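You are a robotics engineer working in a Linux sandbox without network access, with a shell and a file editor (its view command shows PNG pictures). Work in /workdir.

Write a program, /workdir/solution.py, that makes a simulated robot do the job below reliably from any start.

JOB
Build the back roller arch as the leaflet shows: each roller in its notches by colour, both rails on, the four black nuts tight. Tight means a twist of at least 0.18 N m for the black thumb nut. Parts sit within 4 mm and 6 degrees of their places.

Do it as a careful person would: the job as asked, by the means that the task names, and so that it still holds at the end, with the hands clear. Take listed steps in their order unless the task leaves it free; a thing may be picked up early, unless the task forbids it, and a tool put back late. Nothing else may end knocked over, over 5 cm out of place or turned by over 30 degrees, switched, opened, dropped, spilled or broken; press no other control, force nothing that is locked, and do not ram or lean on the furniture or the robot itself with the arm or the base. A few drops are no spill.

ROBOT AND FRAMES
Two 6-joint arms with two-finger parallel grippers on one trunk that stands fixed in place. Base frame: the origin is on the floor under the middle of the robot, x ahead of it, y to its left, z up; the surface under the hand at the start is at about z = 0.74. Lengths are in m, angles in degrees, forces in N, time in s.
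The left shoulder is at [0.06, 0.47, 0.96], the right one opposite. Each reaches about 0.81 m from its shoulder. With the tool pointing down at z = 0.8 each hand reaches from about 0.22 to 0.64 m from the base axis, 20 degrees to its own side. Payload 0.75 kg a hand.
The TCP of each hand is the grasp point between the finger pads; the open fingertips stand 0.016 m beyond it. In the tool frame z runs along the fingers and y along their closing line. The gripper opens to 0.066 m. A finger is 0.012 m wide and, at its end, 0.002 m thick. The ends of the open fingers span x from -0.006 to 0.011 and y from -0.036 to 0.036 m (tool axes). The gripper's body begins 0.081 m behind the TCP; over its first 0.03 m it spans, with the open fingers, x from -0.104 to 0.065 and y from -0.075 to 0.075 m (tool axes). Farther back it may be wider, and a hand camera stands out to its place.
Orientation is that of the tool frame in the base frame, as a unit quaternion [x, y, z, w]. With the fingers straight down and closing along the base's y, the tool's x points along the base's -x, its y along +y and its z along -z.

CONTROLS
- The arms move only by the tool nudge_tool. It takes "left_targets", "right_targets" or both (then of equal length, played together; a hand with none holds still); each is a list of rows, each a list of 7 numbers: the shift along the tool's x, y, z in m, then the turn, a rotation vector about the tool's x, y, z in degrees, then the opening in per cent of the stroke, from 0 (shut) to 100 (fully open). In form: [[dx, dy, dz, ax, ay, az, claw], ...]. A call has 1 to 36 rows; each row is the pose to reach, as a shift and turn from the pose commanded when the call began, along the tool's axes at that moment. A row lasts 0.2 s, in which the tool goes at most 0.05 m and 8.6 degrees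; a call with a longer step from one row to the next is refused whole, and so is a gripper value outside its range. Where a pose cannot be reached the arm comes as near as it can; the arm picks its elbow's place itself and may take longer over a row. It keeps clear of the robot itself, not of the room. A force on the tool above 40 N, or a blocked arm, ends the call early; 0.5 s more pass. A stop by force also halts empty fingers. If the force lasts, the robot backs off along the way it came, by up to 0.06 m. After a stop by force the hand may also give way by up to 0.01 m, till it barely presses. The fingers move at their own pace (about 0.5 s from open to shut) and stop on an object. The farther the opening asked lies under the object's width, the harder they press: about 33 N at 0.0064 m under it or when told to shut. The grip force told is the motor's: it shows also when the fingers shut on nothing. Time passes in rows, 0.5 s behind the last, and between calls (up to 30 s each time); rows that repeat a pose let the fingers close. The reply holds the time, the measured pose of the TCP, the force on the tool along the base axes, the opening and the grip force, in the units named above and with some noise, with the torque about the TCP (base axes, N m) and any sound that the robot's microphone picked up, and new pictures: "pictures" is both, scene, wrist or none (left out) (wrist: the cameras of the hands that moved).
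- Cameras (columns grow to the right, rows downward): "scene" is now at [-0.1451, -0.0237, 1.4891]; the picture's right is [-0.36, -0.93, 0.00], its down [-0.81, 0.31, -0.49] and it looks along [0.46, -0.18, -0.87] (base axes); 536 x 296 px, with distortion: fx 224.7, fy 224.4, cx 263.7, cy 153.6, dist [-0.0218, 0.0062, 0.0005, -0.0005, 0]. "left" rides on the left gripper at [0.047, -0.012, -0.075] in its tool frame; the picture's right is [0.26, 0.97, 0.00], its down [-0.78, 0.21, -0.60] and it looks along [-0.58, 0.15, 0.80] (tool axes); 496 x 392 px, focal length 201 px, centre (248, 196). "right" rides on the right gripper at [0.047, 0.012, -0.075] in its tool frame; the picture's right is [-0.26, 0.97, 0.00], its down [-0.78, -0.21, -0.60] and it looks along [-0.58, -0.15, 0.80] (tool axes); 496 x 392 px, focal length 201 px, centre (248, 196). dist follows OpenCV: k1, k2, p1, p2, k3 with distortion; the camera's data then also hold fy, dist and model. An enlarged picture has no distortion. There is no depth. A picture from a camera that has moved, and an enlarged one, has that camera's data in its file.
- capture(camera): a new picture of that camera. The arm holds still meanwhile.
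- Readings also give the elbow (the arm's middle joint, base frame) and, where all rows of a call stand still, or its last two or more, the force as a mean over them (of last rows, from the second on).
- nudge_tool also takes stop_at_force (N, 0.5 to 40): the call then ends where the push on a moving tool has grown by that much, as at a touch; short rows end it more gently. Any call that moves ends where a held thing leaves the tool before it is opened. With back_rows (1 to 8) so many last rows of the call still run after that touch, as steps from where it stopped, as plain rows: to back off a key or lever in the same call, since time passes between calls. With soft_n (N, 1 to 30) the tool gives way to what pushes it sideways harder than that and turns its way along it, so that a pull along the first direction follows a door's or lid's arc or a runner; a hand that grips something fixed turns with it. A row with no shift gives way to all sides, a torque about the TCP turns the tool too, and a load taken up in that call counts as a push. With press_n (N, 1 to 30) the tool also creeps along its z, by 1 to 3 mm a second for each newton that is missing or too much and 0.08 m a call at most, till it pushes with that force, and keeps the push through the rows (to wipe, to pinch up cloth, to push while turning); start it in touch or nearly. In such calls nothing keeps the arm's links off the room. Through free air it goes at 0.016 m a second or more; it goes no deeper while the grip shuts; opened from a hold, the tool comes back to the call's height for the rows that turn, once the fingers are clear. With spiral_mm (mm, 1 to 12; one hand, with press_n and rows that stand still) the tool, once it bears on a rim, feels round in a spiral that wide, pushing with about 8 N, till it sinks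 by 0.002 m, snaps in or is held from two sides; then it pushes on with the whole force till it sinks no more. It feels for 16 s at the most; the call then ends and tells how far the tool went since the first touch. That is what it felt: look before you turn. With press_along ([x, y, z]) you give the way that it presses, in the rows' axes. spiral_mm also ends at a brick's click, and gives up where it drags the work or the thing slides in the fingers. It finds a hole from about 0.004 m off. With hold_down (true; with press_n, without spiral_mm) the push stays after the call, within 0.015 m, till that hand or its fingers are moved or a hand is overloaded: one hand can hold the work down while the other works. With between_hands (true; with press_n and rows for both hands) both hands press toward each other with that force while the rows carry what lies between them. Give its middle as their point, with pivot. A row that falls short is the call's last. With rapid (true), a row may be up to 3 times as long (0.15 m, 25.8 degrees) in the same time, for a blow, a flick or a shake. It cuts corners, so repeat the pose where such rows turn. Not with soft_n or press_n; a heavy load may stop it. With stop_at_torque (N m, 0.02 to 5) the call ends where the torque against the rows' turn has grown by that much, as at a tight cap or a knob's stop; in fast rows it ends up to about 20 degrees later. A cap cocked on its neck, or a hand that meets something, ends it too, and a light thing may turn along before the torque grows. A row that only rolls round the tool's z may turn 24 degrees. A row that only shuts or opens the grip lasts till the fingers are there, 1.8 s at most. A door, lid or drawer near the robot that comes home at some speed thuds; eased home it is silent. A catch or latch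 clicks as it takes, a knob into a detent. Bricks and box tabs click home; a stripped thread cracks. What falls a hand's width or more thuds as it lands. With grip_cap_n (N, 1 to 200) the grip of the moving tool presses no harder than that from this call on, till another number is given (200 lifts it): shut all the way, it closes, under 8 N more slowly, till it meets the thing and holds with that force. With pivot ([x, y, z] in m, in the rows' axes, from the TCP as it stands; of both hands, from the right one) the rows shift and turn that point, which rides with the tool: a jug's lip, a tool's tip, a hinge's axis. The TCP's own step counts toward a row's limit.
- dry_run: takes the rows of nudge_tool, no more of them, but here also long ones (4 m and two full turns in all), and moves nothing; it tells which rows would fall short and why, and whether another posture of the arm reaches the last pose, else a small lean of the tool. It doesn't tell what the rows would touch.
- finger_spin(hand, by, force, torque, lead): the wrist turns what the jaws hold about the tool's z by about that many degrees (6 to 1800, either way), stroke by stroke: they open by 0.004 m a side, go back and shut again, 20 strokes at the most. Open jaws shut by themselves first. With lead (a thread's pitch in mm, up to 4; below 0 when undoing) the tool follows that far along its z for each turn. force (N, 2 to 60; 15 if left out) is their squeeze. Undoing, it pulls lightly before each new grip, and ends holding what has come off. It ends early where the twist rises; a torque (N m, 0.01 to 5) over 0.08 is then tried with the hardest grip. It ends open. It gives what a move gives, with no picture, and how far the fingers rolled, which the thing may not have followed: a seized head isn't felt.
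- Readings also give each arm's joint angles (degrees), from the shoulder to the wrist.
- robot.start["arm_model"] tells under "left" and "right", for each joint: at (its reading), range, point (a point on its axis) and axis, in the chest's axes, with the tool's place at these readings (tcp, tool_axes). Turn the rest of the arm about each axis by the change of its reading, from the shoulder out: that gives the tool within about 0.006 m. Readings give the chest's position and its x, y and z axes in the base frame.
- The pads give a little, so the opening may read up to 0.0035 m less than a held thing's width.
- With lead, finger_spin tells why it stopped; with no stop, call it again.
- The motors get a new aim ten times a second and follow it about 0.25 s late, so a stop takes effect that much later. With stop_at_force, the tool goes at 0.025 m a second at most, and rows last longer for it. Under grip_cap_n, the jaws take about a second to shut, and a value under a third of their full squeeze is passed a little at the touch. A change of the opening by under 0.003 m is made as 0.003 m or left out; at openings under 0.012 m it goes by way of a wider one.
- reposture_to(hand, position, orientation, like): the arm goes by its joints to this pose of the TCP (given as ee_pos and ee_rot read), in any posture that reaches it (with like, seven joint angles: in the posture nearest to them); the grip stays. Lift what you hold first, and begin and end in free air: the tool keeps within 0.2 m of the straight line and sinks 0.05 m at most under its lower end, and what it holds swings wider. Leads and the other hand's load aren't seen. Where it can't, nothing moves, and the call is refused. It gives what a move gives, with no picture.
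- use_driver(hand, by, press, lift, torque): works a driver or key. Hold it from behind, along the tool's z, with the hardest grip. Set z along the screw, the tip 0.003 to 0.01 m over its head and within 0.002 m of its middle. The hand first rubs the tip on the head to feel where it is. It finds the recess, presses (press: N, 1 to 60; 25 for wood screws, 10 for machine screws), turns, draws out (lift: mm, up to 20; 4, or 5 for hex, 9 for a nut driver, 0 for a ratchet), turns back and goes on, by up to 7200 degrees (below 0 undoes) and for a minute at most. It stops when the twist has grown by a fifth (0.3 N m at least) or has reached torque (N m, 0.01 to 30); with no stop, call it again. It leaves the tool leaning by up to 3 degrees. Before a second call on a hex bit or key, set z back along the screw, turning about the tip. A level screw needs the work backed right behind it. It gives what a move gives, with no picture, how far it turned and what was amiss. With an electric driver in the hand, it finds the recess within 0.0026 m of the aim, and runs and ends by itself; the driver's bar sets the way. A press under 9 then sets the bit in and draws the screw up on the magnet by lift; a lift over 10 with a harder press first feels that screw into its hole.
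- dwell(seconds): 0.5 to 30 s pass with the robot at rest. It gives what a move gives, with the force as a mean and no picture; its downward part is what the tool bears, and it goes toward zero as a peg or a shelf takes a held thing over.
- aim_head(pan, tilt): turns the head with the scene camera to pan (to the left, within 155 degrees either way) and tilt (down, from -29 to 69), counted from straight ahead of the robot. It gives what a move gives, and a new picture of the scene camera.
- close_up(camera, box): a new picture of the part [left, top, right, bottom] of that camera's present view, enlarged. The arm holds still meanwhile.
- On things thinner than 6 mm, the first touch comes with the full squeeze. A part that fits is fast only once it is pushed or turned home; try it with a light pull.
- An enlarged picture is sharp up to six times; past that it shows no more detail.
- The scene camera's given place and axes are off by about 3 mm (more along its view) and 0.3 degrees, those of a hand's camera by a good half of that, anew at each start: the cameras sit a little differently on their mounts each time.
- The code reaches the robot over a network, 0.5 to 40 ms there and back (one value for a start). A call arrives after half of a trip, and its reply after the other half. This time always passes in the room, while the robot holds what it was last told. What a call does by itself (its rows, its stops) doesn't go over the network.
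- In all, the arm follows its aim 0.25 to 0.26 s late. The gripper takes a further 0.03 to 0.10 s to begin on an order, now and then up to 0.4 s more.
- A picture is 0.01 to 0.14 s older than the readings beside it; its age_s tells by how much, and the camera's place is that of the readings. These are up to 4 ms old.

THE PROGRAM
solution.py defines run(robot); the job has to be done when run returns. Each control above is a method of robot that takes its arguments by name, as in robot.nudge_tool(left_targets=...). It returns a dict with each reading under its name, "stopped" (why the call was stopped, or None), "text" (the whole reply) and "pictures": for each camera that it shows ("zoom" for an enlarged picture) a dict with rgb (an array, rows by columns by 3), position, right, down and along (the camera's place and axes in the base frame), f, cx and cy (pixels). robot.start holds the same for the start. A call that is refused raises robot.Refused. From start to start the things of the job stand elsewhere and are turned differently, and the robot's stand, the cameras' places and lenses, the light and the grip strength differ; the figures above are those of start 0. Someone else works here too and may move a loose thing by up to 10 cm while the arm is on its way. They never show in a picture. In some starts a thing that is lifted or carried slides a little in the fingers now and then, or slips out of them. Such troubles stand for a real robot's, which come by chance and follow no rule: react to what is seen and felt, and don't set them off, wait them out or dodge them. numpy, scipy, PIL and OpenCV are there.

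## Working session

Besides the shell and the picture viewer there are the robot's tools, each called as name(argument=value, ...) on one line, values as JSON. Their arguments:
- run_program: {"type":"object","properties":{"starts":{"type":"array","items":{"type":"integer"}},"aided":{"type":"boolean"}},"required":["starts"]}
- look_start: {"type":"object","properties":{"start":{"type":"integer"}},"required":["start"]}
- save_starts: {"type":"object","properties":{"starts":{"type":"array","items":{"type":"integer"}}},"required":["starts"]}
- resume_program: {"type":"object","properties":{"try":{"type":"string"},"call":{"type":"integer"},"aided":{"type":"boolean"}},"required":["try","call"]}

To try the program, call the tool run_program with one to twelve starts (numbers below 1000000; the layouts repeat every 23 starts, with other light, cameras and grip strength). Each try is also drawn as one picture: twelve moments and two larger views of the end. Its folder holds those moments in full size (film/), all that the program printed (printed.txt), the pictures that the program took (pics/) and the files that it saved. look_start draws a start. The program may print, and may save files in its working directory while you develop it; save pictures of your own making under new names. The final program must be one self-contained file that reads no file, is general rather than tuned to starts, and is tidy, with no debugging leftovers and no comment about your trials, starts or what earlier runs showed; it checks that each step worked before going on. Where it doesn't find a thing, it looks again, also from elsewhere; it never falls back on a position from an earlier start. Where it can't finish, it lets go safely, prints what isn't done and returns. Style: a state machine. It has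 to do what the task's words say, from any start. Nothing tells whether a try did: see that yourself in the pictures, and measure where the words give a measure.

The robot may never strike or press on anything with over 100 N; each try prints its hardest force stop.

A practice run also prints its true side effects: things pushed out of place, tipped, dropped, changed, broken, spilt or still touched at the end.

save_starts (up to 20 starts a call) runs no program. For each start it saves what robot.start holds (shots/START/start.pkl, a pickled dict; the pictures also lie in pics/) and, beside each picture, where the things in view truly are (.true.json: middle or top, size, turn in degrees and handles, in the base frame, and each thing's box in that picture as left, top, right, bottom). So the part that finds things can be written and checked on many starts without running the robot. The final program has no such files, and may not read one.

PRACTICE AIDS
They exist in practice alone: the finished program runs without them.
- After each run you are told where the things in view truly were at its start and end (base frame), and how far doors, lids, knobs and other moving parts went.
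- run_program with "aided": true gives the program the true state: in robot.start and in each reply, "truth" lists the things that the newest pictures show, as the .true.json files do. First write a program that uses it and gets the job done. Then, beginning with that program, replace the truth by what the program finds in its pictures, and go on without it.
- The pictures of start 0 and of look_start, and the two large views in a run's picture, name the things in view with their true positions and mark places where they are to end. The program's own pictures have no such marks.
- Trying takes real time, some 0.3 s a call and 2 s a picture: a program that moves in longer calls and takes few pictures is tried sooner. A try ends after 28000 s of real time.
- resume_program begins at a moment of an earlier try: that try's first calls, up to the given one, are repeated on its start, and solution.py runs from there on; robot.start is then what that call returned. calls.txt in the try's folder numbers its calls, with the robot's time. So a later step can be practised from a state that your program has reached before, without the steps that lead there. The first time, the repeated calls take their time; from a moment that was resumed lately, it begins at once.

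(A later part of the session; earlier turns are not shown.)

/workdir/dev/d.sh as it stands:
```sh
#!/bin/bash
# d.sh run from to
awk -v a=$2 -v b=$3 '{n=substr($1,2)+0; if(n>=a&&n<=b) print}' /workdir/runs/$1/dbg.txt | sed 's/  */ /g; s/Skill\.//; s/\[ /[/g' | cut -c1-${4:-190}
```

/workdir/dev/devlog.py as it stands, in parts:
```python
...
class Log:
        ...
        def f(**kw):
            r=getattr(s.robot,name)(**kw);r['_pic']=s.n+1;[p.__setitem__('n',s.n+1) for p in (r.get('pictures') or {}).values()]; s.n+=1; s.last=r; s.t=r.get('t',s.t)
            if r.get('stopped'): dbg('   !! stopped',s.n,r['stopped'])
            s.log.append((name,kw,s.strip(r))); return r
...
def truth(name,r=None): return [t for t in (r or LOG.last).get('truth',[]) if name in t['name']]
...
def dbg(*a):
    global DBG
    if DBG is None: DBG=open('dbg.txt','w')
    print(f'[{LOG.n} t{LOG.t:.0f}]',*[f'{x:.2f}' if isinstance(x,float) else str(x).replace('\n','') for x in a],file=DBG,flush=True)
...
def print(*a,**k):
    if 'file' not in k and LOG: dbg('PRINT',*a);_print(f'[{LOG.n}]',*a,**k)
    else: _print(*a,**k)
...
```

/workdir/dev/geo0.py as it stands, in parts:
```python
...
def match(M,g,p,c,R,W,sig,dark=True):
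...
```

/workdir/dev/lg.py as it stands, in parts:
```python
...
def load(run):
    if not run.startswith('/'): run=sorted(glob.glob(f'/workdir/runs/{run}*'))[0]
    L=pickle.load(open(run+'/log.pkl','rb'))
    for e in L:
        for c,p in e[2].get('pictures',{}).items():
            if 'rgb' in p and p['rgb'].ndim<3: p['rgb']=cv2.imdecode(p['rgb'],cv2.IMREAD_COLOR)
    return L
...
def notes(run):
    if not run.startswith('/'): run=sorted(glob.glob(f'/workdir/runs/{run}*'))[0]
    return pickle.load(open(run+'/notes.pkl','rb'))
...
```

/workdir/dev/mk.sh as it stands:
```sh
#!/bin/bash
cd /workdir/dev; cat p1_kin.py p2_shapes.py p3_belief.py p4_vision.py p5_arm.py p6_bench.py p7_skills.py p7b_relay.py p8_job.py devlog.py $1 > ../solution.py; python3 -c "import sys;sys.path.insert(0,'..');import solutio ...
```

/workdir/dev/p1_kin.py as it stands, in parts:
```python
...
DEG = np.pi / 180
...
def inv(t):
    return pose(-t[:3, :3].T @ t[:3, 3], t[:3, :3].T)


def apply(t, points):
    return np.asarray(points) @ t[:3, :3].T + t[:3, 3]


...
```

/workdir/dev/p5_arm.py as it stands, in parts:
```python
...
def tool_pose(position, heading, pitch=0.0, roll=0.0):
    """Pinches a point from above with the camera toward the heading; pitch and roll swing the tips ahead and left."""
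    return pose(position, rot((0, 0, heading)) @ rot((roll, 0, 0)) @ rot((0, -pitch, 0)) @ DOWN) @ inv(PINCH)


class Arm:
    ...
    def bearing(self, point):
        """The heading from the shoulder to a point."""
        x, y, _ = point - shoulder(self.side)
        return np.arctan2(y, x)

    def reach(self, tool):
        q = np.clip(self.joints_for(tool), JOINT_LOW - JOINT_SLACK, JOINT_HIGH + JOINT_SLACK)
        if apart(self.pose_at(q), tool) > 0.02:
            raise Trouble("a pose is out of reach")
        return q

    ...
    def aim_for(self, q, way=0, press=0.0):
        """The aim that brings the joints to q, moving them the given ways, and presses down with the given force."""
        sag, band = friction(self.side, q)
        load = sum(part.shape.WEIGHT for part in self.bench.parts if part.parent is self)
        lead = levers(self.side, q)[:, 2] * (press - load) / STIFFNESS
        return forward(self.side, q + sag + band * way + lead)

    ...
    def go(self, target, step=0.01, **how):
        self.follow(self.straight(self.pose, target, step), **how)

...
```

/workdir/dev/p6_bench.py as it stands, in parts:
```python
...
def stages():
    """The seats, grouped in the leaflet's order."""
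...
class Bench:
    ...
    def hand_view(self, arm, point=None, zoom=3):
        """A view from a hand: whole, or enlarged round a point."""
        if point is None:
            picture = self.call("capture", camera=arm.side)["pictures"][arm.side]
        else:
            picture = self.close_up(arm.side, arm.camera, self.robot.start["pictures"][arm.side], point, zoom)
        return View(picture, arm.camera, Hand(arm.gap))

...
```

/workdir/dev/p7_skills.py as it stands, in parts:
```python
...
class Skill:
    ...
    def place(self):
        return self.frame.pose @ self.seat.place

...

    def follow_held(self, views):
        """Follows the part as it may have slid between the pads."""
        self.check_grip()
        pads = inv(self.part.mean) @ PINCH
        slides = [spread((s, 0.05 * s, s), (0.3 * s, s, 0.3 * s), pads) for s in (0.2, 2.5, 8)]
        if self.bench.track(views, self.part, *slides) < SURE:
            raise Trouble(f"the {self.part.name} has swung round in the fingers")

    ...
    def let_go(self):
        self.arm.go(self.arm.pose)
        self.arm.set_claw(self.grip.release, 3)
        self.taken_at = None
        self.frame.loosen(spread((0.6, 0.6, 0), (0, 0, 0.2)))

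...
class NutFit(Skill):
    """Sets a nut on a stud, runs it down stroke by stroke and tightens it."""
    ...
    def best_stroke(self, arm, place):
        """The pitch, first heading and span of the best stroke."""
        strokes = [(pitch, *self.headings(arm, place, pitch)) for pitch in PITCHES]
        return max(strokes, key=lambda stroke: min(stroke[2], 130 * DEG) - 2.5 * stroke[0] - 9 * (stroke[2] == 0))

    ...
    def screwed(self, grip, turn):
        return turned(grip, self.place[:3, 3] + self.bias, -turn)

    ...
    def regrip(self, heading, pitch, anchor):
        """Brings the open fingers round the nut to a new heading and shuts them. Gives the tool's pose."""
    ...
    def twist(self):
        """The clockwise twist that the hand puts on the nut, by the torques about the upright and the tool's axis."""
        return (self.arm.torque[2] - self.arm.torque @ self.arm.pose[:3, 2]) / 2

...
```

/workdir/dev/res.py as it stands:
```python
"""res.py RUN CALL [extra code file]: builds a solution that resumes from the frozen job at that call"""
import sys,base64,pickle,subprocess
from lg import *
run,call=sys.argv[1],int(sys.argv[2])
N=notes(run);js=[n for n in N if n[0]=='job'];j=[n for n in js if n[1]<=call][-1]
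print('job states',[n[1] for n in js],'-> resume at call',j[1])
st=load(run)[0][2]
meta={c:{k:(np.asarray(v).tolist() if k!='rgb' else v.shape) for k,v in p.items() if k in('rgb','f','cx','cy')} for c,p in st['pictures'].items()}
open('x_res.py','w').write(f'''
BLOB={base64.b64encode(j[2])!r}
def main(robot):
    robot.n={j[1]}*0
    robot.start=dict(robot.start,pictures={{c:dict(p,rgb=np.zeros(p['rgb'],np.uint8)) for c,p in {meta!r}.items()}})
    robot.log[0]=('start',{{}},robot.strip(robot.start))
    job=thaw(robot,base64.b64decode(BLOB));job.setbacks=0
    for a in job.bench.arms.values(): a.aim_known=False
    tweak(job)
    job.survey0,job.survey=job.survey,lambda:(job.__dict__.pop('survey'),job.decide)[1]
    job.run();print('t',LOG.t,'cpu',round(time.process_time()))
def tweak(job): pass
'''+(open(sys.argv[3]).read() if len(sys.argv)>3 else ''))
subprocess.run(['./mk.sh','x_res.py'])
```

View /workdir/v/a.png

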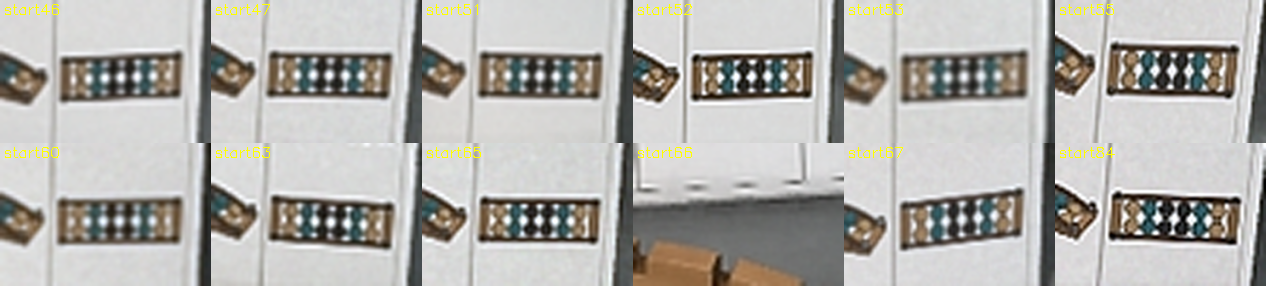

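```bash
cd /workdir/dev; cat > q12.py <<'E'
import glob,pickle,re,sys,numpy as np
for d in sorted(sum([glob.glob('../runs/%s*'%a) for a in sys.argv[1:]],[])):
    L=pickle.load(open(d+'/log.pkl','rb'));out=[];side=None
    for l in open(d+'/dbg.txt'):
        m=re.match(r'\[(\d+) t\d+\] stroke (\w+) ([\d.]+)',l)
        if m: side,p=m[2],float(m[3])
        m=re.match(r'\[(\d+) t\d+\] tighten \[(.*)\]',l)
        if m:
            n=int(m[1]);v=np.array(m[2].split(),float);k=len(v)
            if v.max()<10: continue
            F=np.mean([L[i][2][side+'_finger_force'] for i in range(n-k+1,n+1)]);g=[L[i][2][side+'_finger_gap']*1000 for i in range(n-k+1,n+1)]
            out.append(f'{side[0]}{p:.0f} F{F:.0f} g{min(g):.1f}-{max(g):.1f} '+(f'CAM mean{v[2:].mean():.0f} pk{np.convolve(v,[1/3]*3,"valid").max():.0f}' if k>=18 else 'ok'))
    print(d[8:],' | '.join(out))
E
python3 q12.py 024 026
```

```text
024_start48 r0 F30 g24.3-24.3 ok | l0 F30 g24.3-24.3 ok | r0 F30 g24.7-24.9 ok | l25 F30 g24.3-24.3 ok
024_start49 l0 F33 g24.1-24.4 ok | r0 F33 g24.9-24.9 ok | l0 F33 g24.1-24.6 ok | r0 F33 g24.4-24.4 ok
024_start50 l0 F23 g24.4-24.8 ok | r0 F23 g24.4-25.1 ok | r0 F23 g24.4-25.1 ok | l15 F23 g24.4-25.1 CAM mean17 pk26
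024_start54 l0 F33 g24.1-24.3 ok | r0 F33 g24.1-24.8 ok | l15 F33 g24.7-24.8 ok | r0 F33 g24.1-24.3 ok
024_start56 r0 F33 g24.4-24.9 ok | r0 F33 g24.1-24.1 ok | l0 F33 g24.4-24.9 ok | l0 F33 g24.1-24.4 ok
024_start57 r0 F27 g24.3-24.9 ok | r0 F27 g24.3-24.3 ok | l15 F27 g24.1-24.3 ok | l0 F27 g24.3-24.9 ok
024_start58 l0 F31 g24.5-24.8 ok | r0 F31 g24.5-24.8 ok | r0 F31 g24.5-24.5 ok | l20 F31 g24.5-24.8 ok
024_start59 l0 F24 g24.5-25.0 CAM mean13 pk24 | l0 F24 g24.5-25.0 CAM mean17 pk25 | r0 F24 g24.5-25.0 CAM mean17 pk25 | r0 F24 g24.3-25.0 CAM mean13 pk26
024_start61 l0 F32 g24.3-24.4 ok | r0 F32 g24.3-24.4 ok | l0 F32 g24.3-24.3 ok | r0 F32 g24.4-24.4 ok
024_start62 r0 F21 g24.5-25.2 CAM mean19 pk25 | r0 F21 g24.5-25.2 ok | l0 F21 g24.5-24.8 ok | l0 F21 g24.5-25.2 ok
024_start64 l0 F33 g24.2-24.2 ok | l0 F33 g24.2-24.2 ok | r0 F33 g24.2-24.9 ok | r0 F33 g24.2-24.6 ok
024_start68 l0 F28 g24.3-24.5 ok | r0 F28 g24.3-25.0 ok | r0 F28 g24.3-24.5 ok | l15 F28 g23.0-25.0 CAM mean17 pk26
026_start46 l0 F33 g24.4-24.4 ok | r0 F33 g24.1-24.9 ok | r0 F33 g24.4-24.4 ok | l15 F33 g24.1-24.4 ok
026_start47 l0 F28 g24.4-24.8 ok | r0 F28 g24.4-24.4 ok | r0 F28 g24.8-24.8 ok | l10 F28 g24.4-24.8 ok
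026_start51 l0 F21 g24.6-25.1 CAM mean14 pk20 | r0 F21 g24.6-25.1 CAM mean15 pk20 | r5 F21 g24.6-25.1 CAM mean14 pk23 | l0 F21 g24.6-25.1 CAM mean14 pk20 | l0 F21 g24.6-25.1 CAM mean13 pk21
026_start52 l0 F29 g24.2-24.6 ok | l0 F29 g24.2-25.0 ok | r0 F29 g24.2-25.0 ok | r0 F29 g24.2-24.6 ok
026_start53 l0 F33 g24.1-24.6 ok | r0 F33 g24.1-24.8 ok | l15 F33 g24.3-24.8 ok | r0 F33 g24.1-24.3 ok
026_start55 l0 F30 g24.3-24.8 ok | r0 F30 g24.3-24.5 ok | r0 F30 g24.3-24.8 ok | l25 F30 g24.3-24.8 CAM mean17 pk23
026_start60 l0 F33 g24.2-24.7 ok | r0 F33 g24.0-24.7 ok | r0 F33 g24.2-24.7 ok | l0 F33 g24.2-24.7 ok
026_start63 r0 F33 g24.1-24.5 ok | l0 F33 g24.5-24.8 ok | l0 F33 g24.1-24.8 ok | r25 F33 g24.1-24.8 ok
026_start65 l0 F33 g24.6-24.6 ok | r0 F33 g24.3-24.6 ok | r0 F33 g24.3-24.3 ok | l5 F33 g24.3-25.0 ok
026_start66 r0 F29 g24.3-24.8 ok | l0 F29 g24.3-24.4 ok | r20 F29 g24.3-24.4 ok | l0 F29 g24.3-24.9 ok
026_start67 r0 F29 g24.3-24.3 ok | l0 F29 g24.3-24.6 ok | r0 F29 g24.3-25.0 CAM mean19 pk26 | l20 F29 g24.3-25.0 CAM mean11 pk22
026_start84 l0 F32 g24.4-24.8 ok | l0 F32 g24.4-24.8 ok | r0 F32 g24.1-24.4 ok | r0 F32 g24.4-24.4 ok
```

```bash
cd /workdir/dev; cat x_t.py; ./d.sh 026_start51 470 510 170; python3 -c "
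from lg import *
print([n[1] for n in notes('026_start51') if n[0]=='job'])"; cat ../shots/0/pics/*scene.true.json 2>/dev/null | head -c 900
```

```text
def tweak(job):
    def undo():
        b=job.bench
        for seat in b.stages[-1]:
            s=NutFit(b);s.seat,s.part,s.grip=seat,seat.part,s.GRIPS[0]
            strokes=[(s.best_stroke(arm,s.place),arm) for arm in b.arms.values()]
            (pitch,first,span),s.arm=max(strokes,key=lambda way:way[0][2]-way[0][0])
            s.arm.go(raised(s.arm.pose,.04))
            g=s.regrip(np.clip(s.arm.bearing(s.place[:3,3])-30*DEG,first-span,first),pitch,s.place[:3,3]);seen=[]
            for turn in np.arange(2,50,2)*DEG:
                s.arm.go(s.screwed(g,-turn),.03);seen.append(s.twist())
            print(seat.name,round(pitch/DEG),np.round(np.array(seen)*100).astype(int))
            s.let_go();s.arm.go(raised(s.arm.pose,.03))
    job.decide=undo
[476 t993] NutFit.regrip [0.82 0.84] [-0.07 0.2 -0.66] off [0.2 -0.1 0.5 0.2 0.3 -0.1] 24.60 frame [499.4 35.9 89.7]
[495 t1018] tighten [17 16 9 14 13 7 16 20 15 17 14 14 14 9 4 9 13 22 24]
[497 t1020] SEATED near left nut [0.82 0.84] [-0.1 0.2 -0.7 -0.1 -0. -0. ]
[498 t1023] plan near right nut right cost 1.61 grip 0 lean 1 1 120
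[501 t1036] sight nut [0.75 0.7 ]
[503 t1039] sight nut [nan 0.73]
[8, 23, 38, 55, 78, 107, 129, 154, 175, 203, 220, 234, 286, 344, 498, 691, 852, 1057]
{"time_s": 0.0, "things": [{"name": "roller frame", "centre": [0.52, -0.115, 0.771], "size": [0.36, 0.128, 0.062], "yaw": -90.0, "tilt": 0, "foot_top_z": [0.74, 0.802], "box": [183, 82, 272, 131]}, {"name": "beige roller", "centre": [0.367, -0.099, 0.768], "size": [0.044, 0.124, 0.043], "yaw": -91.0, "tilt": 0, "foot_top_z": [0.746, 0.789], "box": [227, 120, 242, 146]}, {"name": "teal roller", "centre": [0.364, -0.267, 0.768], "size": [0.044, 0.124, 0.043], "yaw": -91.0, "tilt": 0, "foot_top_z": [0.746, 0.789], "box": [267, 109, 283, 133]}, {"name": "black roller", "centre": [0.369, 0.013, 0.768], "size": [0.044, 0.124, 0.043], "yaw": -91.0, "tilt": 0, "foot_top_z": [0.746, 0.789], "box": [199, 128, 214, 155]}, {"name": "black roller", "centre": [0.365, -0.211, 0.768], "size": [0.044, 0.124, 0.043], "yaw": -91.0, "tilt": 0, "foot_top_z": [0.746, 0.789], "box": [254, 113, 270, 137]}, {"na
```

```bash
cd /workdir/dev; cat > x_t2.py <<'E'
def tweak(job):
    def exp():
        b=job.bench
        seat=[s for s in b.stages[-1] if s.done][-1]
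        s=NutFit(b);s.seat,s.part,s.grip=seat,seat.part,s.GRIPS[0]
        strokes=[(s.best_stroke(arm,s.place),arm) for arm in b.arms.values()]
        (pitch,first,span),s.arm=max(strokes,key=lambda way:way[0][2]-way[0][0]);arm=s.arm
        print(seat.name,arm.side,pitch/DEG,first/DEG,span/DEG)
        def yaw():
            n=min(truth('nut'),key=lambda t:np.linalg.norm(np.array(t['centre'])-s.place[:3,3]));f=truth('frame')
            return n['yaw']-(f[0]['yaw'] if f else np.nan)
        mid=arm.bearing(s.place[:3,3]);anchor=s.place[:3,3]
        H=[0.0118]
        s.knob_grip=lambda place,heading,pitch: tool_pose(apply(place,(0,0,H[0]+0.003*np.sin(pitch))),heading,pitch)
        def undo(p=0):
            H[0]=.0118
            g=s.regrip(mid-30*DEG,p,anchor);seen=[];y0=yaw()
            for turn in np.arange(3,90,3)*DEG:
                arm.go(s.screwed(g,-turn),.03);seen.append((round(s.twist()*100),round((yaw()-y0+180)%360-180)))
                if seen[-1][1]>25 or (len(seen)>6 and seen[-1][1]>10 and abs(seen[-1][0])<4): break
            print('  undo',y0,seen);s.let_go()
        def slow(name,p=0,h=.0118,press=1):
            H[0]=h;g=s.regrip(mid+50*DEG,p,anchor);seen=[]
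            for turn in np.arange(5,100,3.5)*DEG:
                arm.go(s.screwed(g,turn),.03,press=press);seen.append((round(s.twist()*100),round(yaw())))
            s.let_go();b.hand_view(arm);print(name,yaw(),seen)
        def fast(name,rate,p=0,total=100):
            H[0]=.0118;g=s.regrip(mid+50*DEG,p,anchor)
            back=inv(arm.aim);aims=[arm.aim_for(arm.reach(s.screwed(g,t*DEG)),0,1) for t in np.arange(rate,total+1,rate)];aims+=aims[-1:]*2
            rows=[[*np.round(twist(back@a)/[1,1,1,DEG,DEG,DEG],7).tolist(),0] for a in aims]
            r=b.call('nudge_tool',pictures='none',rapid=rate>8.3,**{arm.side+'_targets':rows});arm.aim=aims[-1];arm.aim_known=not r['stopped']
            s.let_go();b.hand_view(arm);print(name,yaw(),r['stopped'])
        undo();slow('slow')
        undo();fast('rate4',4)
        undo();fast('rate8',8)
        undo();fast('rate24',24)
        undo();slow('low',h=.009)
        undo();slow('press-2',press=-2)
        undo();slow('pitch25',p=25*DEG)
        undo();fast('pitch25 rate24',24,p=25*DEG)
        undo()
    job.decide=exp
E
python3 res.py 026_start51 498 x_t2.py
```

```text
job states [8, 23, 38, 55, 78, 107, 129, 154, 175, 203, 220, 234, 286, 344, 498, 691, 852, 1057] -> resume at call 498
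```

resume_program(try="026_start51", call=498, aided=true)

```text
start 51: the program ran to its end; ended at 1500 s after 348 calls; force stops 0; side effects: none; picture: runs/027_start51/film.png
truly, at the start (base frame, m): roller frame middle [0.599, 0.038, 0.771], turned -100.0 degrees; beige roller middle [0.406, 0.075, 0.768], turned -95.0 degrees; teal roller middle [0.391, -0.092, 0.768], turned -95.0 degrees; black roller middle [0.417, 0.187, 0.768], turned -95.0 degrees; black roller middle [0.396, -0.036, 0.768], turned -95.0 degrees; teal roller middle [0.411, 0.131, 0.768], turned -95.0 degrees; beige roller middle [0.401, 0.019, 0.768], turned -95.0 degrees; curved keeper rail middle [0.496, 0.256, 0.765], turned 0.0 degrees; curved keeper rail middle [0.522, -0.19, 0.765], turned 0.0 degrees; black thumb nut middle [0.358, 0.301, 0.747], turned 148.0 degrees; black thumb nut middle [0.617, 0.311, 0.747], turned 122.0 degrees; black thumb nut middle [0.471, -0.285, 0.747], turned 65.0 degrees; black thumb nut middle [0.582, -0.232, 0.747], turned -50.0 degrees; ribbed roller rest middle [0.404, 0.047, 0.745], turned -95.0 degrees; blue plug middle [0.335, -0.368, 0.747], turned -90.0 degrees; yellow plug middle [0.37, -0.368, 0.747], turned -90.0 degrees
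truly, at the end (base frame, m): roller frame middle [0.495, 0.036, 0.771], turned -90.0 degrees; beige roller middle [0.495, 0.156, 0.767], turned -90.0 degrees; teal roller middle [0.496, -0.036, 0.785], turned -90.0 degrees; black roller middle [0.495, 0.06, 0.793], turned -90.0 degrees; black roller middle [0.496, 0.012, 0.793], turned -90.0 degrees; teal roller middle [0.495, 0.108, 0.784], turned -90.0 degrees; beige roller middle [0.495, -0.084, 0.767], turned -90.0 degrees; curved keeper rail middle [0.551, 0.036, 0.785], turned -90.0 degrees; curved keeper rail middle [0.438, 0.036, 0.785], turned 90.0 degrees; black thumb nut middle [0.439, 0.201, 0.776], turned -141.0 degrees; black thumb nut middle [0.471, -0.285, 0.747], turned 65.0 degrees; ribbed roller rest middle [0.38, 0.047, 0.745], turned -90.0 degrees; blue plug middle [0.335, -0.368, 0.747], turned -90.0 degrees; yellow plug middle [0.37, -0.368, 0.747], turned -90.0 degrees; green plug middle [0.405, -0.368, 0.747], turned -90.0 degrees; orange plug middle [0.44, -0.368, 0.747], turned -90.0 degrees
70), (11, -71), (0, -71), (1, -71), (5, -71), (13, -71), (18, -73), (20, -76), (20, -77), (15, -77), (17, -78), (10, -78), (13, -78), (6, -78), (3, -78), (14, -78), (16, -78), (17, -79), (14, -79), (16, -79), (8, -79), (11, -79)]
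[67]   undo -79.0 [(-18, 0), (-25, 1), (-25, 3), (-14, 6), (-14, 9), (-14, 12), (-10, 15), (-6, 18), (-1, 22)]
[77] rate4 -77.0 None
[91]   undo -77.0 [(-11, 0), (-16, 1), (-20, 2), (-22, 4), (-14, 7), (-14, 11), (-13, 14), (-9, 17), (-8, 20), (-5, 24), (-2, 26)]
[100] rate8 -76.0 None
[115]   undo -76.0 [(-13, 0), (-20, 0), (-21, 0), (-17, 3), (-9, 7), (-11, 9), (-5, 13), (-4, 16), (-7, 19), (-3, 22)]
[124] rate24 -76.0 None
[138]   undo -77.0 [(-6, 1), (-14, 1), (-24, 1), (-18, 4), (-19, 7), (-12, 11), (-9, 14), (-12, 17), (-4, 20), (-2, 23)]
[174] low -80.0 [(7, -59), (14, -62), (6, -65), (13, -68), (20, -70), (13, -71), (15, -71), (4, -72), (10, -72), (7, -72), (10, -72), (21, -72), (24, -74), (28, -76), (28, -78), (17, -79), (22, -79), (18, -79), (14, -79), (9, -79), (1, -79), (5, -79), (18, -79), (20, -80), (21, -80), (20, -80), (15, -80), (10, -80)]
[201]   undo -81.0 [(-16, 1), (-15, 1), (-20, 2), (-16, 2), (-18, 3), (-9, 3), (-11, 3), (-8, 3), (-6, 3), (0, 3), (-10, 4), (-14, 4), (-25, 5), (-25, 7), (-14, 10), (-8, 14), (-4, 17), (-4, 20), (-7, 23), (-5, 26)]
[237] press-2 -76.0 [(10, -59), (9, -63), (13, -66), (10, -69), (13, -72), (18, -72), (11, -72), (9, -73), (2, -73), (0, -73), (4, -73), (10, -73), (13, -72), (27, -74), (22, -74), (10, -75), (16, -75), (3, -75), (9, -75), (3, -75), (10, -75), (16, -75), (21, -76), (20, -76), (21, -76), (18, -76), (10, -77), (7, -76)]
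[253]   undo -76.0 [(-13, 0), (-20, 0), (-22, 1), (-24, 3), (-20, 7), (-10, 10), (-16, 13), (-10, 16), (-8, 19), (-7, 22), (-11, 25), (-10, 29)]
[292] pitch25 -78.0 [(6, -52), (2, -56), (7, -59), (2, -62), (15, -65), (-4, -65), (-1, -65), (4, -65), (-1, -65), (9, -66), (7, -68), (16, -70), (15, -73), (14, -75), (21, -77), (12, -77), (11, -77), (4, -77), (10, -77), (-3, -77), (3, -77), (5, -77), (17, -77), (22, -78), (15, -78), (14, -78), (10, -78), (5, -78)]
[317]   undo -78.0 [(-16, 0), (-19, 0), (-26, 1), (-23, 1), (-18, 1), (-19, 1), (-15, 1), (-7, 1), (0, 1), (-2, 1), (-3, 2), (-10, 2), (-13, 2), (-19, 5), (-14, 8), (-15, 11), (-13, 14), (-8, 17), (-9, 21), (-3, 24)]
[330] pitch25 rate24 -76.0 None
[346]   undo -76.0 [(-10, 0), (-15, 0), (-20, 0), (-24, 3), (-14, 6), (-17, 9), (-9, 13), (-10, 15), (-8, 19), (-8, 22), (-3, 25)]
[348] t 1500.0 cpu 11
```

```bash
cd /workdir/dev; ./d.sh 026_start52 235 318 210 | cut -c1-200 | sed 's/Skill.//;s/follow_held/fh/' | head -60
```

```text
[238 t475] fh [0.79 0.81] in hand [0.47 0.11 0.58] d [0.1 -1.7 -1.2 -0.7 -0.4 0.6] miss [-2. -1.6 57.9 -2.1 -2.2 63.7]
[241 t479] fh [0.82 0.74] in hand [0.52 0.11 0.49] d [0.1 -0.2 0.1 0. -0. 0.1] miss [-0.9 -1.3 31.8 -0.9 -1.8 36.6]
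[245 t481] fh [0.82 0.76] in hand [0.56 0.09 0.47] d [0.1 0.1 -0.5 0.2 -0.2 -0. ] miss [0.4 -0.2 21.7 0.3 -0.6 30.1]
[248 t484] fh [0.82 0.7 ] in hand [0.59 0.09 0.36] d [-0. -0.2 1.8 0. 0.6 0. ] miss [-0.3 -2.6 21.3 -0.4 -2.1 29.4]
[251 t487] fh [0.84 0.74] in hand [0.61 0.1 0.16] d [0.1 -0.6 2. -0.1 0.7 0.2] miss [0.4 0.2 33.9 0.4 0.6 34.6]
[255 t489] fh [0.83 0.76] in hand [0.71 0.1 0.08] d [0.1 -0.2 0.3 -0.1 0.1 0.1] miss [0.1 -1.3 28.9 0.1 -0.5 33.2]
[259 t492] fh [0.84 0.78] in hand [0.68 0.1 0.02] d [-0. -0.1 -0.1 -0. -0.1 0. ] miss [-0.5 -1. 28.3 -0.6 -1.5 33.2]
[263 t494] fh [0.81 0.76] in hand [0.75 0.09 0.05] d [0.1 0. -0.1 -0.1 -0. -0. ] miss [0.3 0.1 25.8 0.3 -0.1 31.4]
[266 t497] fh [0.82 0.7 ] in hand [0.71 0.09 -0. ] d [-0. -0.2 1. -0. 0.3 0.1] miss [-1.5 -2.2 23.5 -1.6 -1.5 32.7]
[269 t500] fh [0.83 0.72] in hand [0.68 0.09 -0.08] d [-0. -0. 0.7 -0. 0.2 -0. ] miss [1.1 -0.7 29.5 1.1 -0.2 33.7]
[273 t502] fh [0.82 0.78] in hand [0.65 0.08 -0.08] d [-0. -0. -0. -0. -0. 0.] miss [0.5 -1.6 27.9 0.4 -1.3 33.5]
[277 t505] fh [0.82 0.78] in hand [0.63 0.08 -0.06] d [-0. 0. -0.1 -0. -0. -0. ] miss [-0.8 -1.5 29.3 -0.9 -1.2 33.9]
[281 t507] fh [0.82 0.78] in hand [0.64 0.08 -0. ] d [0. 0. -0.2 -0. -0. -0. ] miss [-1.3 -1.9 30.4 -1.3 -1.8 34.8]
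[285 t510] fh [0.83 0.76] in hand [0.65 0.08 0.06] d [0. -0.1 0.1 -0. 0. 0. ] miss [0.3 -0.4 25.8 0.2 0.1 32. ]
[288 t513] fh [0.84 0.7 ] in hand [0.63 0.01 -0.11] d [-0. 0.3 0.3 -0.1 0. -0.1] miss [-1.3 1.6 18.7 -1.5 1.6 31.1]
[291 t516] fh [0.83 0.75] in hand [0.66 0.03 -0.16] d [0.1 -0.3 -0. 0.1 -0.1 0.1] miss [1.3 -1.6 28.5 1.2 -1.2 34.4]
[295 t518] fh [0.83 0.68] in hand [0.71 0.03 -0.18] d [0.1 -0.1 -0.3 0.1 -0.1 0. ] miss [-0.6 -1.5 27.2 -0.6 -1.4 33.9]
[299 t521] fh [0.82 0.76] in hand [0.72 0.02 -0.24] d [0. 0.3 0.3 0. 0.1 -0.1] miss [-0.7 0.2 25. -0.7 -0.7 29.8]
[302 t524] fh [0.83 0.75] in hand [0.77 -0. -0.56] d [0. -0.3 2.9 0. 1. 0.1] miss [0.8 -1.7 21.4 0.8 0.1 28.1]
[305 t526] fh [0.84 0.66] in hand [0.81 0. -0.42] d [0. -0.2 0.3 -0.2 0.2 0. ] miss [0.6 1. 26.3 0.5 0.4 31.2]
[309 t529] fh [0.83 0.76] in hand [0.81 0.01 -0.41] d [0. -0.2 -0.1 -0.2 -0. 0. ] miss [-0.7 -2.1 28.8 -0.7 -2.2 34.6]
[313 t531] fh [0.84 0.75] in hand [0.72 0.02 -0.38] d [-0.1 -0.1 -0.1 -0.1 -0. 0. ] miss [0.1 -0.5 25.2 0. -0.5 32. ]
[316 t534] fh [0.86 0.72] in hand [0.69 0.02 -0.38] d [-0. 0.2 -0.1 0. -0. -0.1] miss [-0.6 1.7 18.4 -0.9 1.7 31.3]
[316 t534] PRINT Trouble: the rail does not go over the studs
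```

```bash
cd /workdir/dev; ./d.sh 026_start52 490 640 200 | sed 's/Skill.//;s/follow_held/fh/' | head -40; echo; ./d.sh 026_start63 826 935 200 | sed 's/Skill.//;s/follow_held/fh/' | head -40
```

```text
[490 t791] fh [0.73 0.75] in hand [-0.45 -0.15 -0.5 ] d [0. 0.1 -0.3 0. -0.1 -0. ] miss [-0.2 1. 25.4 -0.2 0.6 30.9]
[493 t794] fh [0.73 0.74] in hand [-0.49 -0.15 -0.52] d [-0.1 -0. 0.2 0. 0. -0. ] miss [0.2 -0.3 14.4 -0. 0.5 27.6]
[496 t796] fh [0.72 0.71] in hand [-0.56 -0.16 -0.52] d [-0.1 0. 0. 0. -0. -0. ] miss [0.2 1.4 9.3 -0.2 1. 25. ]
[499 t798] fh [0.74 0.72] in hand [-0.47 -0.16 -0.44] d [0.1 0.1 -0.1 0. -0. -0. ] miss [0.8 -0.3 8.2 0.4 -0.4 24.4]
[502 t801] fh [0.72 0.71] in hand [-0.56 -0.17 -0.47] d [-0.1 -0. 0. -0. -0. -0. ] miss [-1.3 0.3 6.8 -1.4 1.2 11.6]
[505 t804] fh [0.74 0.68] in hand [-0.68 -0.17 -0.59] d [-0.1 -0.3 0.3 0. 0. 0.1] miss [-0.5 -0.4 3.3 -0.5 0.2 4.5]
[510 t812] SEATED near rail [0.76 0.74] [0.4 -0.7 0. 0.5 0. -0.1]
[516 t827] Bench.look_from_head missing []
[516 t827] plan far left nut left cost 1.40 grip 0 lean 1 1 120
[518 t838] sight nut [0.81 0.75]
[520 t842] sight nut [0.75 0.73]
[527 t853] pick nut left 24.20 [591.28 242.89 739.54]
[529 t856] fh [0.76 0.85] in hand [0.75 0.31 13.05] d [0.1 0.4 -1.1 -1.1 5. -0.2] miss [89.5 -45.6 -4.8]
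[530 t856] fh [0.85 0.69] in hand [1.02 0.23 12.43] d [-0.3 -0.2 0.6 -0.4 0.4 0. ] miss [89.6 -45.3 -4.2]
[532 t860] fh [0.79 0.82] in hand [1.1 0.2 12.69] d [0. -0. -0.3 -0.3 -0.1 -0. ] miss [-0.6 -0.8 33.5]
[534 t862] fh [0.81 0.82] in hand [1.07 0.2 12.88] d [0. 0. -0.2 -0. -0. -0. ] miss [-0.7 -0.8 22.9]
[536 t864] fh [0.83 0.8 ] in hand [1. 0.18 12.99] d [0.1 0. -0.1 -0.1 0.1 0. ] miss [0.2 -0.1 14. ]
[539 t869] fh [0.84 0.74] in hand [0.98 0.18 12.87] d [0. 0. 0.1 -0. 0.1 0. ] miss [0.5 0.5 6. ]
[542 t879] stroke left 0.00 77.01 220.00
[548 t893] NutFit.regrip [0.74 0.77] [0.1 0.09 5.57] off [-0.1 0.3 -0.1 0. -0.1 0.2] 25.00 frame [505.8 -16.7 94. ]
[554 t914] NutFit.regrip [0.77 0.8 ] [0.03 0.07 5. ] off [-0. 0.1 -1.7 -0.1 -0. 0. ] 24.20 frame [505.3 -16.5 94.2]
[563 t939] NutFit.regrip [0.8 0.8] [-0.08 -0.12 4.23] off [1. -0.2 -2. -0.1 0.1 -0. ] 24.60 frame [504.6 -16.5 94.4]
[569 t959] NutFit.regrip [0.8 0.8] [-0.04 0.03 3.8 ] off [-0.2 0.6 -0.8 -0.1 0.1 0.1] 25.00 frame [504.5 -16.2 94.3]
[575 t981] NutFit.regrip [0.8 0.8] [-0. -0.04 2.89] off [-0.4 0.7 -0.5 -0.2 0.1 0.1] 24.60 frame [504. -16.1 94.5]
[586 t1008] PRINT Trouble: the nut is not on its stud
[594 t1022] Bench.look_from_head missing []
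[594 t1022] stroke left 0.00 76.90 220.00
[602 t1042] NutFit.regrip [0.78 0.8 ] [-0.12 -0.03 2.19] off [-0.9 0.2 -0.7 -0.1 0.1 -0.1] 24.60 frame [503.3 -16.2 94.5]
[608 t1060] NutFit.regrip [0.8 0.77] [0.07 -0.04 1.83] off [-0.9 0.2 0. -0.1 0.1 -0.3] 24.60 frame [502.7 -16. 94.6]
[617 t1085] NutFit.regrip [0.77 0.8 ] [0.04 0.04 1.65] off [-0.6 0.1 0. -0. 0. -0.2] 24.20 frame [501.7 -15.7 94.8]
[627 t1111] NutFit.regrip [0.8 0.78] [0.01 -0. 1.33] off [1.1 1.4 1.7 -0.3 0.1 0.1] 24.20 frame [501.8 -16.1 94.9]
[633 t1129] NutFit.regrip [0.78 0.77] [0.06 0.07 0.97] off [-0.8 0.4 1.8 -0.3 0.1 -0. ] 24.20 frame [500.8 -15.7 95.2]
[640 t1150] NutFit.regrip [0.77 0.76] [-0.03 0.02 0.64] off [-0.7 0.4 0.6 -0.2 -0.1 0.1] 24.20 frame [501. -16. 95.2]

[827 t1806] SEATED far left nut [0.83 0.83] [-0.1 0. 0. -0.1 -0.1 0. ]
[828 t1809] plan far right nut right cost 5.33 grip 7 lean 35 36 110
[831 t1823] sight nut [nan 0.71]
[833 t1826] sight nut [nan 0.69]
[840 t1838] pick nut right 24.50 [726.08 -235.31 739.62]
[842 t1840] fh [nan 0.8] in hand [7.3 -0.06 10.4 ] d [0.1 -0.3 0.5 -3. -0.4 -0. ] miss [-153. -146.8 -1.7]
[843 t1840] fh [0.8 0.71] in hand [7.63 0.01 9.87] d [0.1 -0.6 0.3 0.3 0.2 0. ] miss [-153.1 -146.2 -1.4]
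[845 t1846] fh [0.76 0.79] in hand [7.54 0.03 10.03] d [-0.1 0.2 -0.1 0. 0.1 -0. ] miss [2.7 -1.8 35.3]
[847 t1848] fh [0.81 0.74] in hand [7.52 0.06 10.08] d [-0. 0. -0. -0. 0.1 -0. ] miss [1.7 -0.1 19.8]
[854 t1859] fh [0.84 0.74] in hand [7.52 0.07 10.1 ] d [-0. 0. -0. 0. 0.1 -0. ] miss [-0.7 -0.1 14.5]
[857 t1863] fh [0.83 0.78] in hand [7.76 0.04 9.68] d [0.1 -0.4 0.2 -2.3 -0.6 -0. ] miss [0.4 0.1 5.3]
[858 t1865] !! stopped 858 stopped in row 4 (right hand): the torque grew by the amount asked; the commanded pose is now the measured one
[861 t1869] stroke right 20.00 81.76 90.00
[864 t1873] NutFit.regrip [0.78 0.76] [0.04 -0.13 5.48] off [-0.4 -0.6 -1.4 0.2 0. 0.2] 24.50 frame [521.7 81.7 89.5]
[873 t1893] NutFit.regrip [0.76 0.78] [0.03 -0.05 5.13] off [-1. -0.3 0.1 -0. 0. -0.5] 24.50 frame [521.6 81.8 89.5]
[881 t1911] NutFit.regrip [0.78 0.76] [0.05 -0.2 4.92] off [0.7 1. 0.2 -0.1 0.1 0.1] 24.50 frame [521.2 81.6 89.5]
[887 t1929] NutFit.regrip [0.76 0.75] [-0. -0.19 4.6 ] off [-0.5 0.3 -0.9 -0.1 -0. 0. ] 24.50 frame [520.7 81.5 89.3]
[898 t1951] PRINT Trouble: the nut is not on its stud
[906 t1964] Bench.look_from_head missing []
[906 t1964] stroke right 25.00 91.81 110.00
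[913 t1982] NutFit.regrip [0.73 0.79] [0.04 -0.01 4.56] off [0.5 -0.1 0.8 -0.1 -0. 0.1] 24.80 frame [521.3 81.3 89.2]
[919 t1998] NutFit.regrip [0.79 0.77] [0.01 -0.12 4.19] off [-0.3 0.3 -0.6 -0.1 0.4 -0.1] 24.50 frame [520.7 81. 88.9]
[925 t2017] NutFit.regrip [0.77 0.76] [-0. 0.14 3.86] off [-1. 0.1 -2.3 -0.1 -0.1 0.1] 24.80 frame [520.4 80.7 88.9]
[933 t2039] NutFit.regrip [0.76 0.77] [-0.01 -0.05 3.47] off [-1.1 -0. -1.9 -0. -0. 0. ] 24.80 frame [520.4 80.7 89. ]
```

```bash
cd /workdir/dev; cat q7.py; python3 q7.py 026_start52 left 574 586 | cut -c1-220; echo; python3 q7.py 026_start63 right 886 898 | cut -c1-220
```

```text
import sys
from vt4 import *
L=load(sys.argv[1]);side=sys.argv[2]
for i in range(int(sys.argv[3]),int(sys.argv[4])):
    e=L[i];r=e[2]
    if side+'_ee_pos' in r:
        T=pose(r[side+'_ee_pos'],Rotation.from_quat(r[side+'_ee_rot']).as_matrix())
        S._print(i,e[0][:6],len(e[1].get(side+'_targets',[])),(np.array(r[side+'_ee_pos'])*1000).round(1),round(yaw_of(T@pose(turn=DOWN))/DEG),r[side+'_contact_force'],r[side+'_torque'],round(r[side+'_finger_gap']*1000,1),(r['stopped'] or '')[:50])
    else: S._print(i,e[0])
574 capture
575 nudge_ 3 [547.3 158.7 794.9] 79 [-6.8, 5.0, 0.4] [-0.11, -0.31, -0.03] 24.6 
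576 nudge_ 36 [542.9 153.4 794.5] -141 [-2.5, 0.3, 0.0] [-0.09, -0.07, 0.01] 24.2 
577 nudge_ 4 [542.9 153.4 794.5] -141 [5.2, -3.0, -0.3] [0.03, 0.08, 0.02] 24.2 
578 nudge_ 3 [542.8 153.4 794.5] -141 [4.0, -2.2, 0.0] [-0.02, -0.02, 0.02] 34.3 
579 nudge_ 35 [546.3 159.  793.9] 79 [0.2, -0.5, -0.3] [0.04, 0.12, 0.01] 34.3 
580 capture
581 nudge_ 6 [549.  157.8 797.6] 79 [2.6, -1.5, -0.1] [0.09, 0.14, 0.0] 34.3 
582 nudge_ 6 [548.4 157.1 797.2] 79 [-2.1, 1.6, -0.2] [0.04, 0.0, 0.04] 34.3 
583 nudge_ 6 [550.7 155.1 802.1] 79 [5.1, -2.9, 6.8] [0.04, 0.25, -0.01] 34.3 
584 nudge_ 6 [550.4 155.2 802.2] 79 [6.7, -4.6, 6.1] [0.04, 0.26, 0.02] 34.3 
585 repost 0 [550.5 155.2 802.4] 79 [1.9, -1.9, 2.4] [0.09, 0.07, -0.02] 34.3 

886 capture
887 nudge_ 3 [578.5 -85.7 808.2] 75 [8.3, 5.1, 1.5] [-0.09, 0.09, 0.03] 24.5 
888 nudge_ 28 [572.5 -85.4 797.6] -15 [6.3, 5.6, 5.7] [-0.16, 0.15, 0.0] 24.5 
889 nudge_ 4 [572.3 -85.5 797.8] -15 [-2.0, -0.7, -0.1] [0.03, 0.01, 0.03] 24.5 
890 nudge_ 3 [572.4 -84.8 796.6] -15 [5.6, 4.4, -1.1] [-0.12, 0.06, -0.01] 34.2 
891 nudge_ 17 [577.6 -86.8 806. ] 75 [6.0, 3.5, -1.2] [-0.05, 0.07, 0.02] 34.2 
892 capture
893 nudge_ 6 [579.6 -85.6 808.8] 75 [-4.1, -3.2, 0.5] [0.05, -0.12, 0.0] 34.2 
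894 nudge_ 6 [576.6 -87.3 805.4] 75 [-1.4, -0.5, -1.3] [-0.05, -0.09, -0.02] 34.2 
895 nudge_ 6 [580.2 -86.1 816.1] 75 [-6.3, -3.7, 1.0] [-0.02, -0.11, -0.06] 34.2 
896 nudge_ 6 [580.  -85.6 815.6] 75 [-6.1, -3.6, 0.6] [0.08, -0.07, -0.02] 34.2 
897 repost 0 [580.1 -85.6 816.2] 75 [-4.1, -2.5, -0.7] [0.04, -0.09, -0.02] 34.2 
```

```bash
cd /workdir/dev; cat q8.py; python3 q8.py 026 2>&1 | cut -c1-200 | tail -40
```

```text
import re,sys,glob,numpy as np
for f in sorted(sum((glob.glob(f'/workdir/runs/{p}*/dbg.txt') for p in sys.argv[1:]),[])):
    cur=None
    for l in open(f):
        m=re.search(r'plan (\w+) rail (\w+) .* grip (\d+)',l)
        if m: cur=m.groups();ms=[];n0=int(l[1:].split()[0])
        if cur and 'follow_held' in l: ms.append((int(l[1:].split()[0]),[float(x) for x in l.split('miss')[1].strip(' []\n').split()]))
        if cur and ('SEATED' in l or 'Trouble' in l):
            o=[]
            for (a,p),(b,q) in zip(ms,ms[1:]):
                if b-a==3 and q[2]<24.5 and p[2]>20 and p[2]<32: o.append(f'({p[0]:.1f},{p[1]:.1f},{p[2]:.0f})>({q[0]:.1f},{q[1]:.1f},{q[2]:.0f})')
            print(f.split('/')[3][4:],*cur,int(l[1:].split()[0])-n0,'OK' if 'SEATED' in l else 'FAIL',*o);cur=None
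start46 far right 0 109 OK (0.4,0.1,24)>(0.7,3.4,22) (0.0,0.8,26)>(0.3,0.4,20) (0.2,0.1,26)>(0.1,-1.7,21) (-1.0,-0.1,26)>(0.0,2.8,22) (0.4,-0.3,24)>(0.4,-1.6,14)
start46 near left 0 47 OK (0.7,0.3,24)>(-0.4,-1.7,18)
start47 far right 0 41 OK (0.5,-0.6,25)>(0.1,-1.9,14)
start47 near left 0 50 OK (-0.3,-0.2,26)>(0.8,0.0,14)
start51 far left 1 52 OK (0.8,0.5,24)>(0.4,-0.3,15)
start51 near right 0 52 OK (-0.4,-0.4,23)>(0.1,-0.9,12)
start52 far left 1 95 FAIL (0.4,-0.2,22)>(-0.3,-2.6,21) (0.3,0.1,26)>(-1.5,-2.2,24) (0.3,-0.4,26)>(-1.3,1.6,19) (-0.7,0.2,25)>(0.8,-1.7,21) (0.1,-0.5,25)>(-0.6,1.7,18)
start52 far left 2 98 OK (0.8,-0.8,26)>(-0.3,-2.0,22) (-0.2,-0.9,26)>(-0.8,1.3,23) (-0.7,-0.3,24)>(-0.7,-1.1,22) (-0.5,0.7,26)>(-0.0,1.2,15)
start52 near right 0 62 OK (-0.2,1.0,25)>(0.2,-0.3,14)
start53 far right 0 65 OK (-0.5,0.7,28)>(-1.3,2.0,23) (0.3,0.5,26)>(0.8,0.4,14)
start53 near left 0 64 OK (-0.2,-0.7,26)>(-2.5,-2.5,22) (-0.9,0.3,26)>(-0.0,0.6,14)
start55 far right 2 55 OK (0.7,0.6,24)>(-0.8,-0.0,18) (0.5,-0.0,25)>(0.1,-0.2,14)
start55 near left 1 61 OK (0.6,-0.7,24)>(-1.0,-1.8,20) (0.3,-0.7,25)>(0.7,0.1,13)
start60 far left 1 68 OK (0.0,-0.8,24)>(-2.0,-2.2,22) (0.4,0.2,21)>(0.9,1.4,13)
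start60 near right 0 85 OK (0.7,0.5,25)>(-1.1,2.7,21) (0.2,-0.4,24)>(0.8,-1.0,16)
start63 far left 1 55 OK (0.5,0.0,25)>(0.3,1.4,16)
start63 near right 0 63 OK (0.4,-0.7,22)>(-1.3,1.2,21) (-0.2,-0.8,23)>(1.0,-0.3,16)
start65 far right 1 83 OK (1.7,1.7,24)>(1.1,3.5,22) (-0.3,0.9,29)>(-0.2,0.2,19) (0.3,0.4,26)>(-0.1,-1.1,9)
start65 near left 0 70 OK (0.4,-0.8,25)>(0.2,-1.4,23) (-0.4,0.1,26)>(-0.8,-2.0,21) (-0.0,0.6,26)>(-0.5,0.3,16)
start66 far left 1 43 OK (0.2,-0.7,25)>(0.2,-0.2,16)
start66 near right 0 53 OK (-0.4,-0.7,25)>(0.8,1.4,14)
start67 far right 0 51 OK (-0.5,-0.7,24)>(-0.7,0.1,13)
start67 near left 0 58 OK (0.5,1.1,24)>(0.4,-0.7,14)
start84 far left 1 60 OK (-0.0,-0.0,28)>(0.2,-2.6,22) (0.2,-2.6,22)>(1.1,1.2,21) (0.2,0.6,22)>(-0.4,1.3,15)
start84 near right 0 43 OK (0.5,-0.7,24)>(-0.5,0.0,14)
```

```bash
cd /workdir/dev; cat q6.py | head -20; python3 q6.py 026 2>&1 | cut -c1-220 | tail -52
```

```text
import glob,re,numpy as np
from collections import defaultdict
D=defaultdict(list)
for f in sorted(glob.glob('/workdir/runs/0[12]*/dbg.txt')):
    if f.split('/')[3]<'019': continue
    cur=None;ms=[]
    L=open(f).read().split('\n')
    for i,l in enumerate(L):
        m=re.search(r'plan (\w+ \w+ nut) (\w+) .* lean (\d+) (\d+)',l)
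        if m: cur=m.groups();ms=[]
        if cur and 'follow_held' in l: ms.append([float(x) for x in l.split('miss')[1].strip(' []').split()])
        if cur and '] stroke' in l:
            nx=next((x for x in L[i+1:i+3] if 'regrip' in x),None)
            z=float(re.findall(r'\[([^\]]*)\]',nx)[2].split()[2]) if nx else -1
            k=[j for j,m in enumerate(ms) if m[2]<17][0]
            D[cur[0]].append((f.split('/')[3],cur[3],len(ms)-k,ms[-2],ms[-1],z));cur=None
for k,v in D.items():
    print(k)
    for x in v: print('  ',*x)
   024_start58 1 13 [-0.7, -0.1, 14.6] [0.3, 0.8, 5.8] 5.79
   024_start59 1 7 [-0.5, -0.3, 15.2] [-0.6, -0.1, 5.6] 5.31
   024_start61 1 11 [-2.0, 0.1, 15.1] [-0.3, -0.2, 7.1] 6.41
   024_start62 1 6 [0.0, -0.3, 15.7] [0.4, -0.4, 5.5] 5.37
   024_start64 1 16 [0.3, 0.0, 14.9] [0.1, 0.0, 4.1] 4.52
   024_start68 1 14 [-2.3, -0.6, 15.4] [0.4, 0.2, 5.4] 5.26
   026_start46 1 6 [-0.9, 0.1, 14.2] [-0.2, -0.0, 5.6] 5.48
   026_start47 1 7 [-0.3, 0.0, 15.2] [-0.1, 0.7, 6.3] 5.74
   026_start51 1 11 [0.0, -0.2, 15.3] [-0.1, 0.2, 6.0] 5.14
   026_start52 1 9 [-0.9, -3.1, 15.0] [-0.4, -0.1, 5.6] 5.61
   026_start53 1 9 [0.5, 2.3, 14.1] [0.4, 0.3, 5.0] 5.2
   026_start55 1 6 [-0.2, 0.5, 15.7] [0.0, 0.2, 6.3] 5.74
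   026_start60 1 11 [-0.3, -0.2, 15.3] [0.2, 0.6, 5.3] 5.0
   026_start63 1 6 [0.1, 0.1, 17.7] [-0.0, 0.5, 5.2] 5.14
   026_start65 1 8 [-0.1, -0.4, 15.6] [0.2, 0.1, 5.2] 5.32
   026_start66 1 6 [-0.5, 0.0, 15.6] [-0.0, 0.3, 6.4] 6.26
   026_start67 1 6 [-0.4, -0.1, 15.9] [0.3, 0.3, 5.2] 5.72
   026_start84 1 6 [-0.5, 0.2, 14.1] [0.0, 0.6, 5.9] 5.66
far left nut
   020_start0 21 6 [0.5, -0.5, 14.7] [0.8, 0.2, 4.6] 5.26
   020_start2 41 6 [0.3, 0.1, 15.1] [0.6, -0.7, 5.9] 5.57
   020_start5 6 6 [-0.2, -0.2, 16.1] [0.4, -0.0, 5.2] 5.46
   020_start7 26 6 [-0.1, 0.5, 13.3] [0.8, 0.1, 5.3] 5.26
   022_start17 21 7 [-0.5, 0.2, 15.2] [0.6, 0.4, 5.7] 5.13
   022_start19 6 7 [-0.3, 0.1, 15.0] [0.4, 1.4, 5.7] 5.91
   022_start20 1 7 [0.2, -0.3, 13.4] [0.6, 0.7, 4.7] 4.92
   022_start9 26 9 [0.1, 0.1, 13.6] [0.3, -1.0, 4.6] 4.54
   023_start2 36 6 [0.3, 0.1, 15.2] [0.3, -0.1, 6.4] 5.53
   024_start48 36 6 [0.1, -0.5, 15.7] [0.1, 2.2, 6.7] 5.77
   024_start49 6 6 [0.0, -0.3, 14.4] [0.2, 0.1, 5.3] 4.89
   024_start50 31 7 [0.2, 0.3, 15.3] [-0.2, 2.4, 7.1] 5.91
   024_start54 16 7 [0.4, -0.1, 12.8] [0.1, 1.1, 6.3] 5.73
   024_start56 6 6 [0.6, -0.4, 15.0] [-0.4, 1.3, 6.1] 5.3
   024_start57 16 9 [-0.2, -0.8, 21.4] [0.4, 1.0, 5.7] 5.26
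   024_start58 21 10 [0.2, -0.1, 15.0] [0.3, 0.4, 5.6] 5.21
   024_start59 1 6 [-0.6, -0.1, 15.5] [0.4, 0.5, 4.4] 4.52
   024_start61 1 6 [0.6, -0.6, 15.1] [0.8, 0.4, 5.6] 5.63
   024_start62 1 6 [0.1, -0.6, 15.7] [0.3, 1.1, 5.2] 4.78
   024_start64 1 8 [0.6, 0.3, 13.8] [-0.1, 1.2, 6.2] 5.62
   024_start68 16 7 [-0.3, 0.4, 15.1] [0.5, 2.3, 6.2] 5.48
   026_start46 16 9 [1.4, -2.9, 18.4] [-0.5, 1.9, 7.2] 6.0
   026_start47 21 6 [-0.1, 0.4, 16.3] [-0.0, 1.0, 6.5] 5.81
   026_start51 6 6 [0.6, -0.1, 15.7] [-1.0, 1.4, 7.1] 5.89
   026_start52 1 6 [0.2, -0.1, 14.0] [0.5, 0.5, 6.0] 5.57
   026_start53 26 8 [-0.2, 0.1, 16.6] [0.0, 1.1, 6.3] 5.55
   026_start55 26 16 [0.3, 0.1, 15.5] [0.0, 0.8, 6.6] 6.24
   026_start60 1 19 [0.1, 0.1, 15.0] [-0.4, 0.9, 7.2] 6.15
   026_start63 21 8 [-0.3, 0.2, 15.5] [-1.0, 1.8, 7.4] 5.97
   026_start65 6 7 [-0.2, -0.3, 19.5] [0.8, 0.8, 5.6] 5.41
   026_start66 1 8 [0.3, -0.2, 15.4] [0.1, 1.0, 6.4] 5.63
   026_start67 26 9 [1.1, 1.4, 13.7] [0.3, 1.3, 6.2] 5.42
   026_start84 1 10 [-0.4, 0.7, 12.6] [-0.6, 1.7, 7.4] 6.27
```

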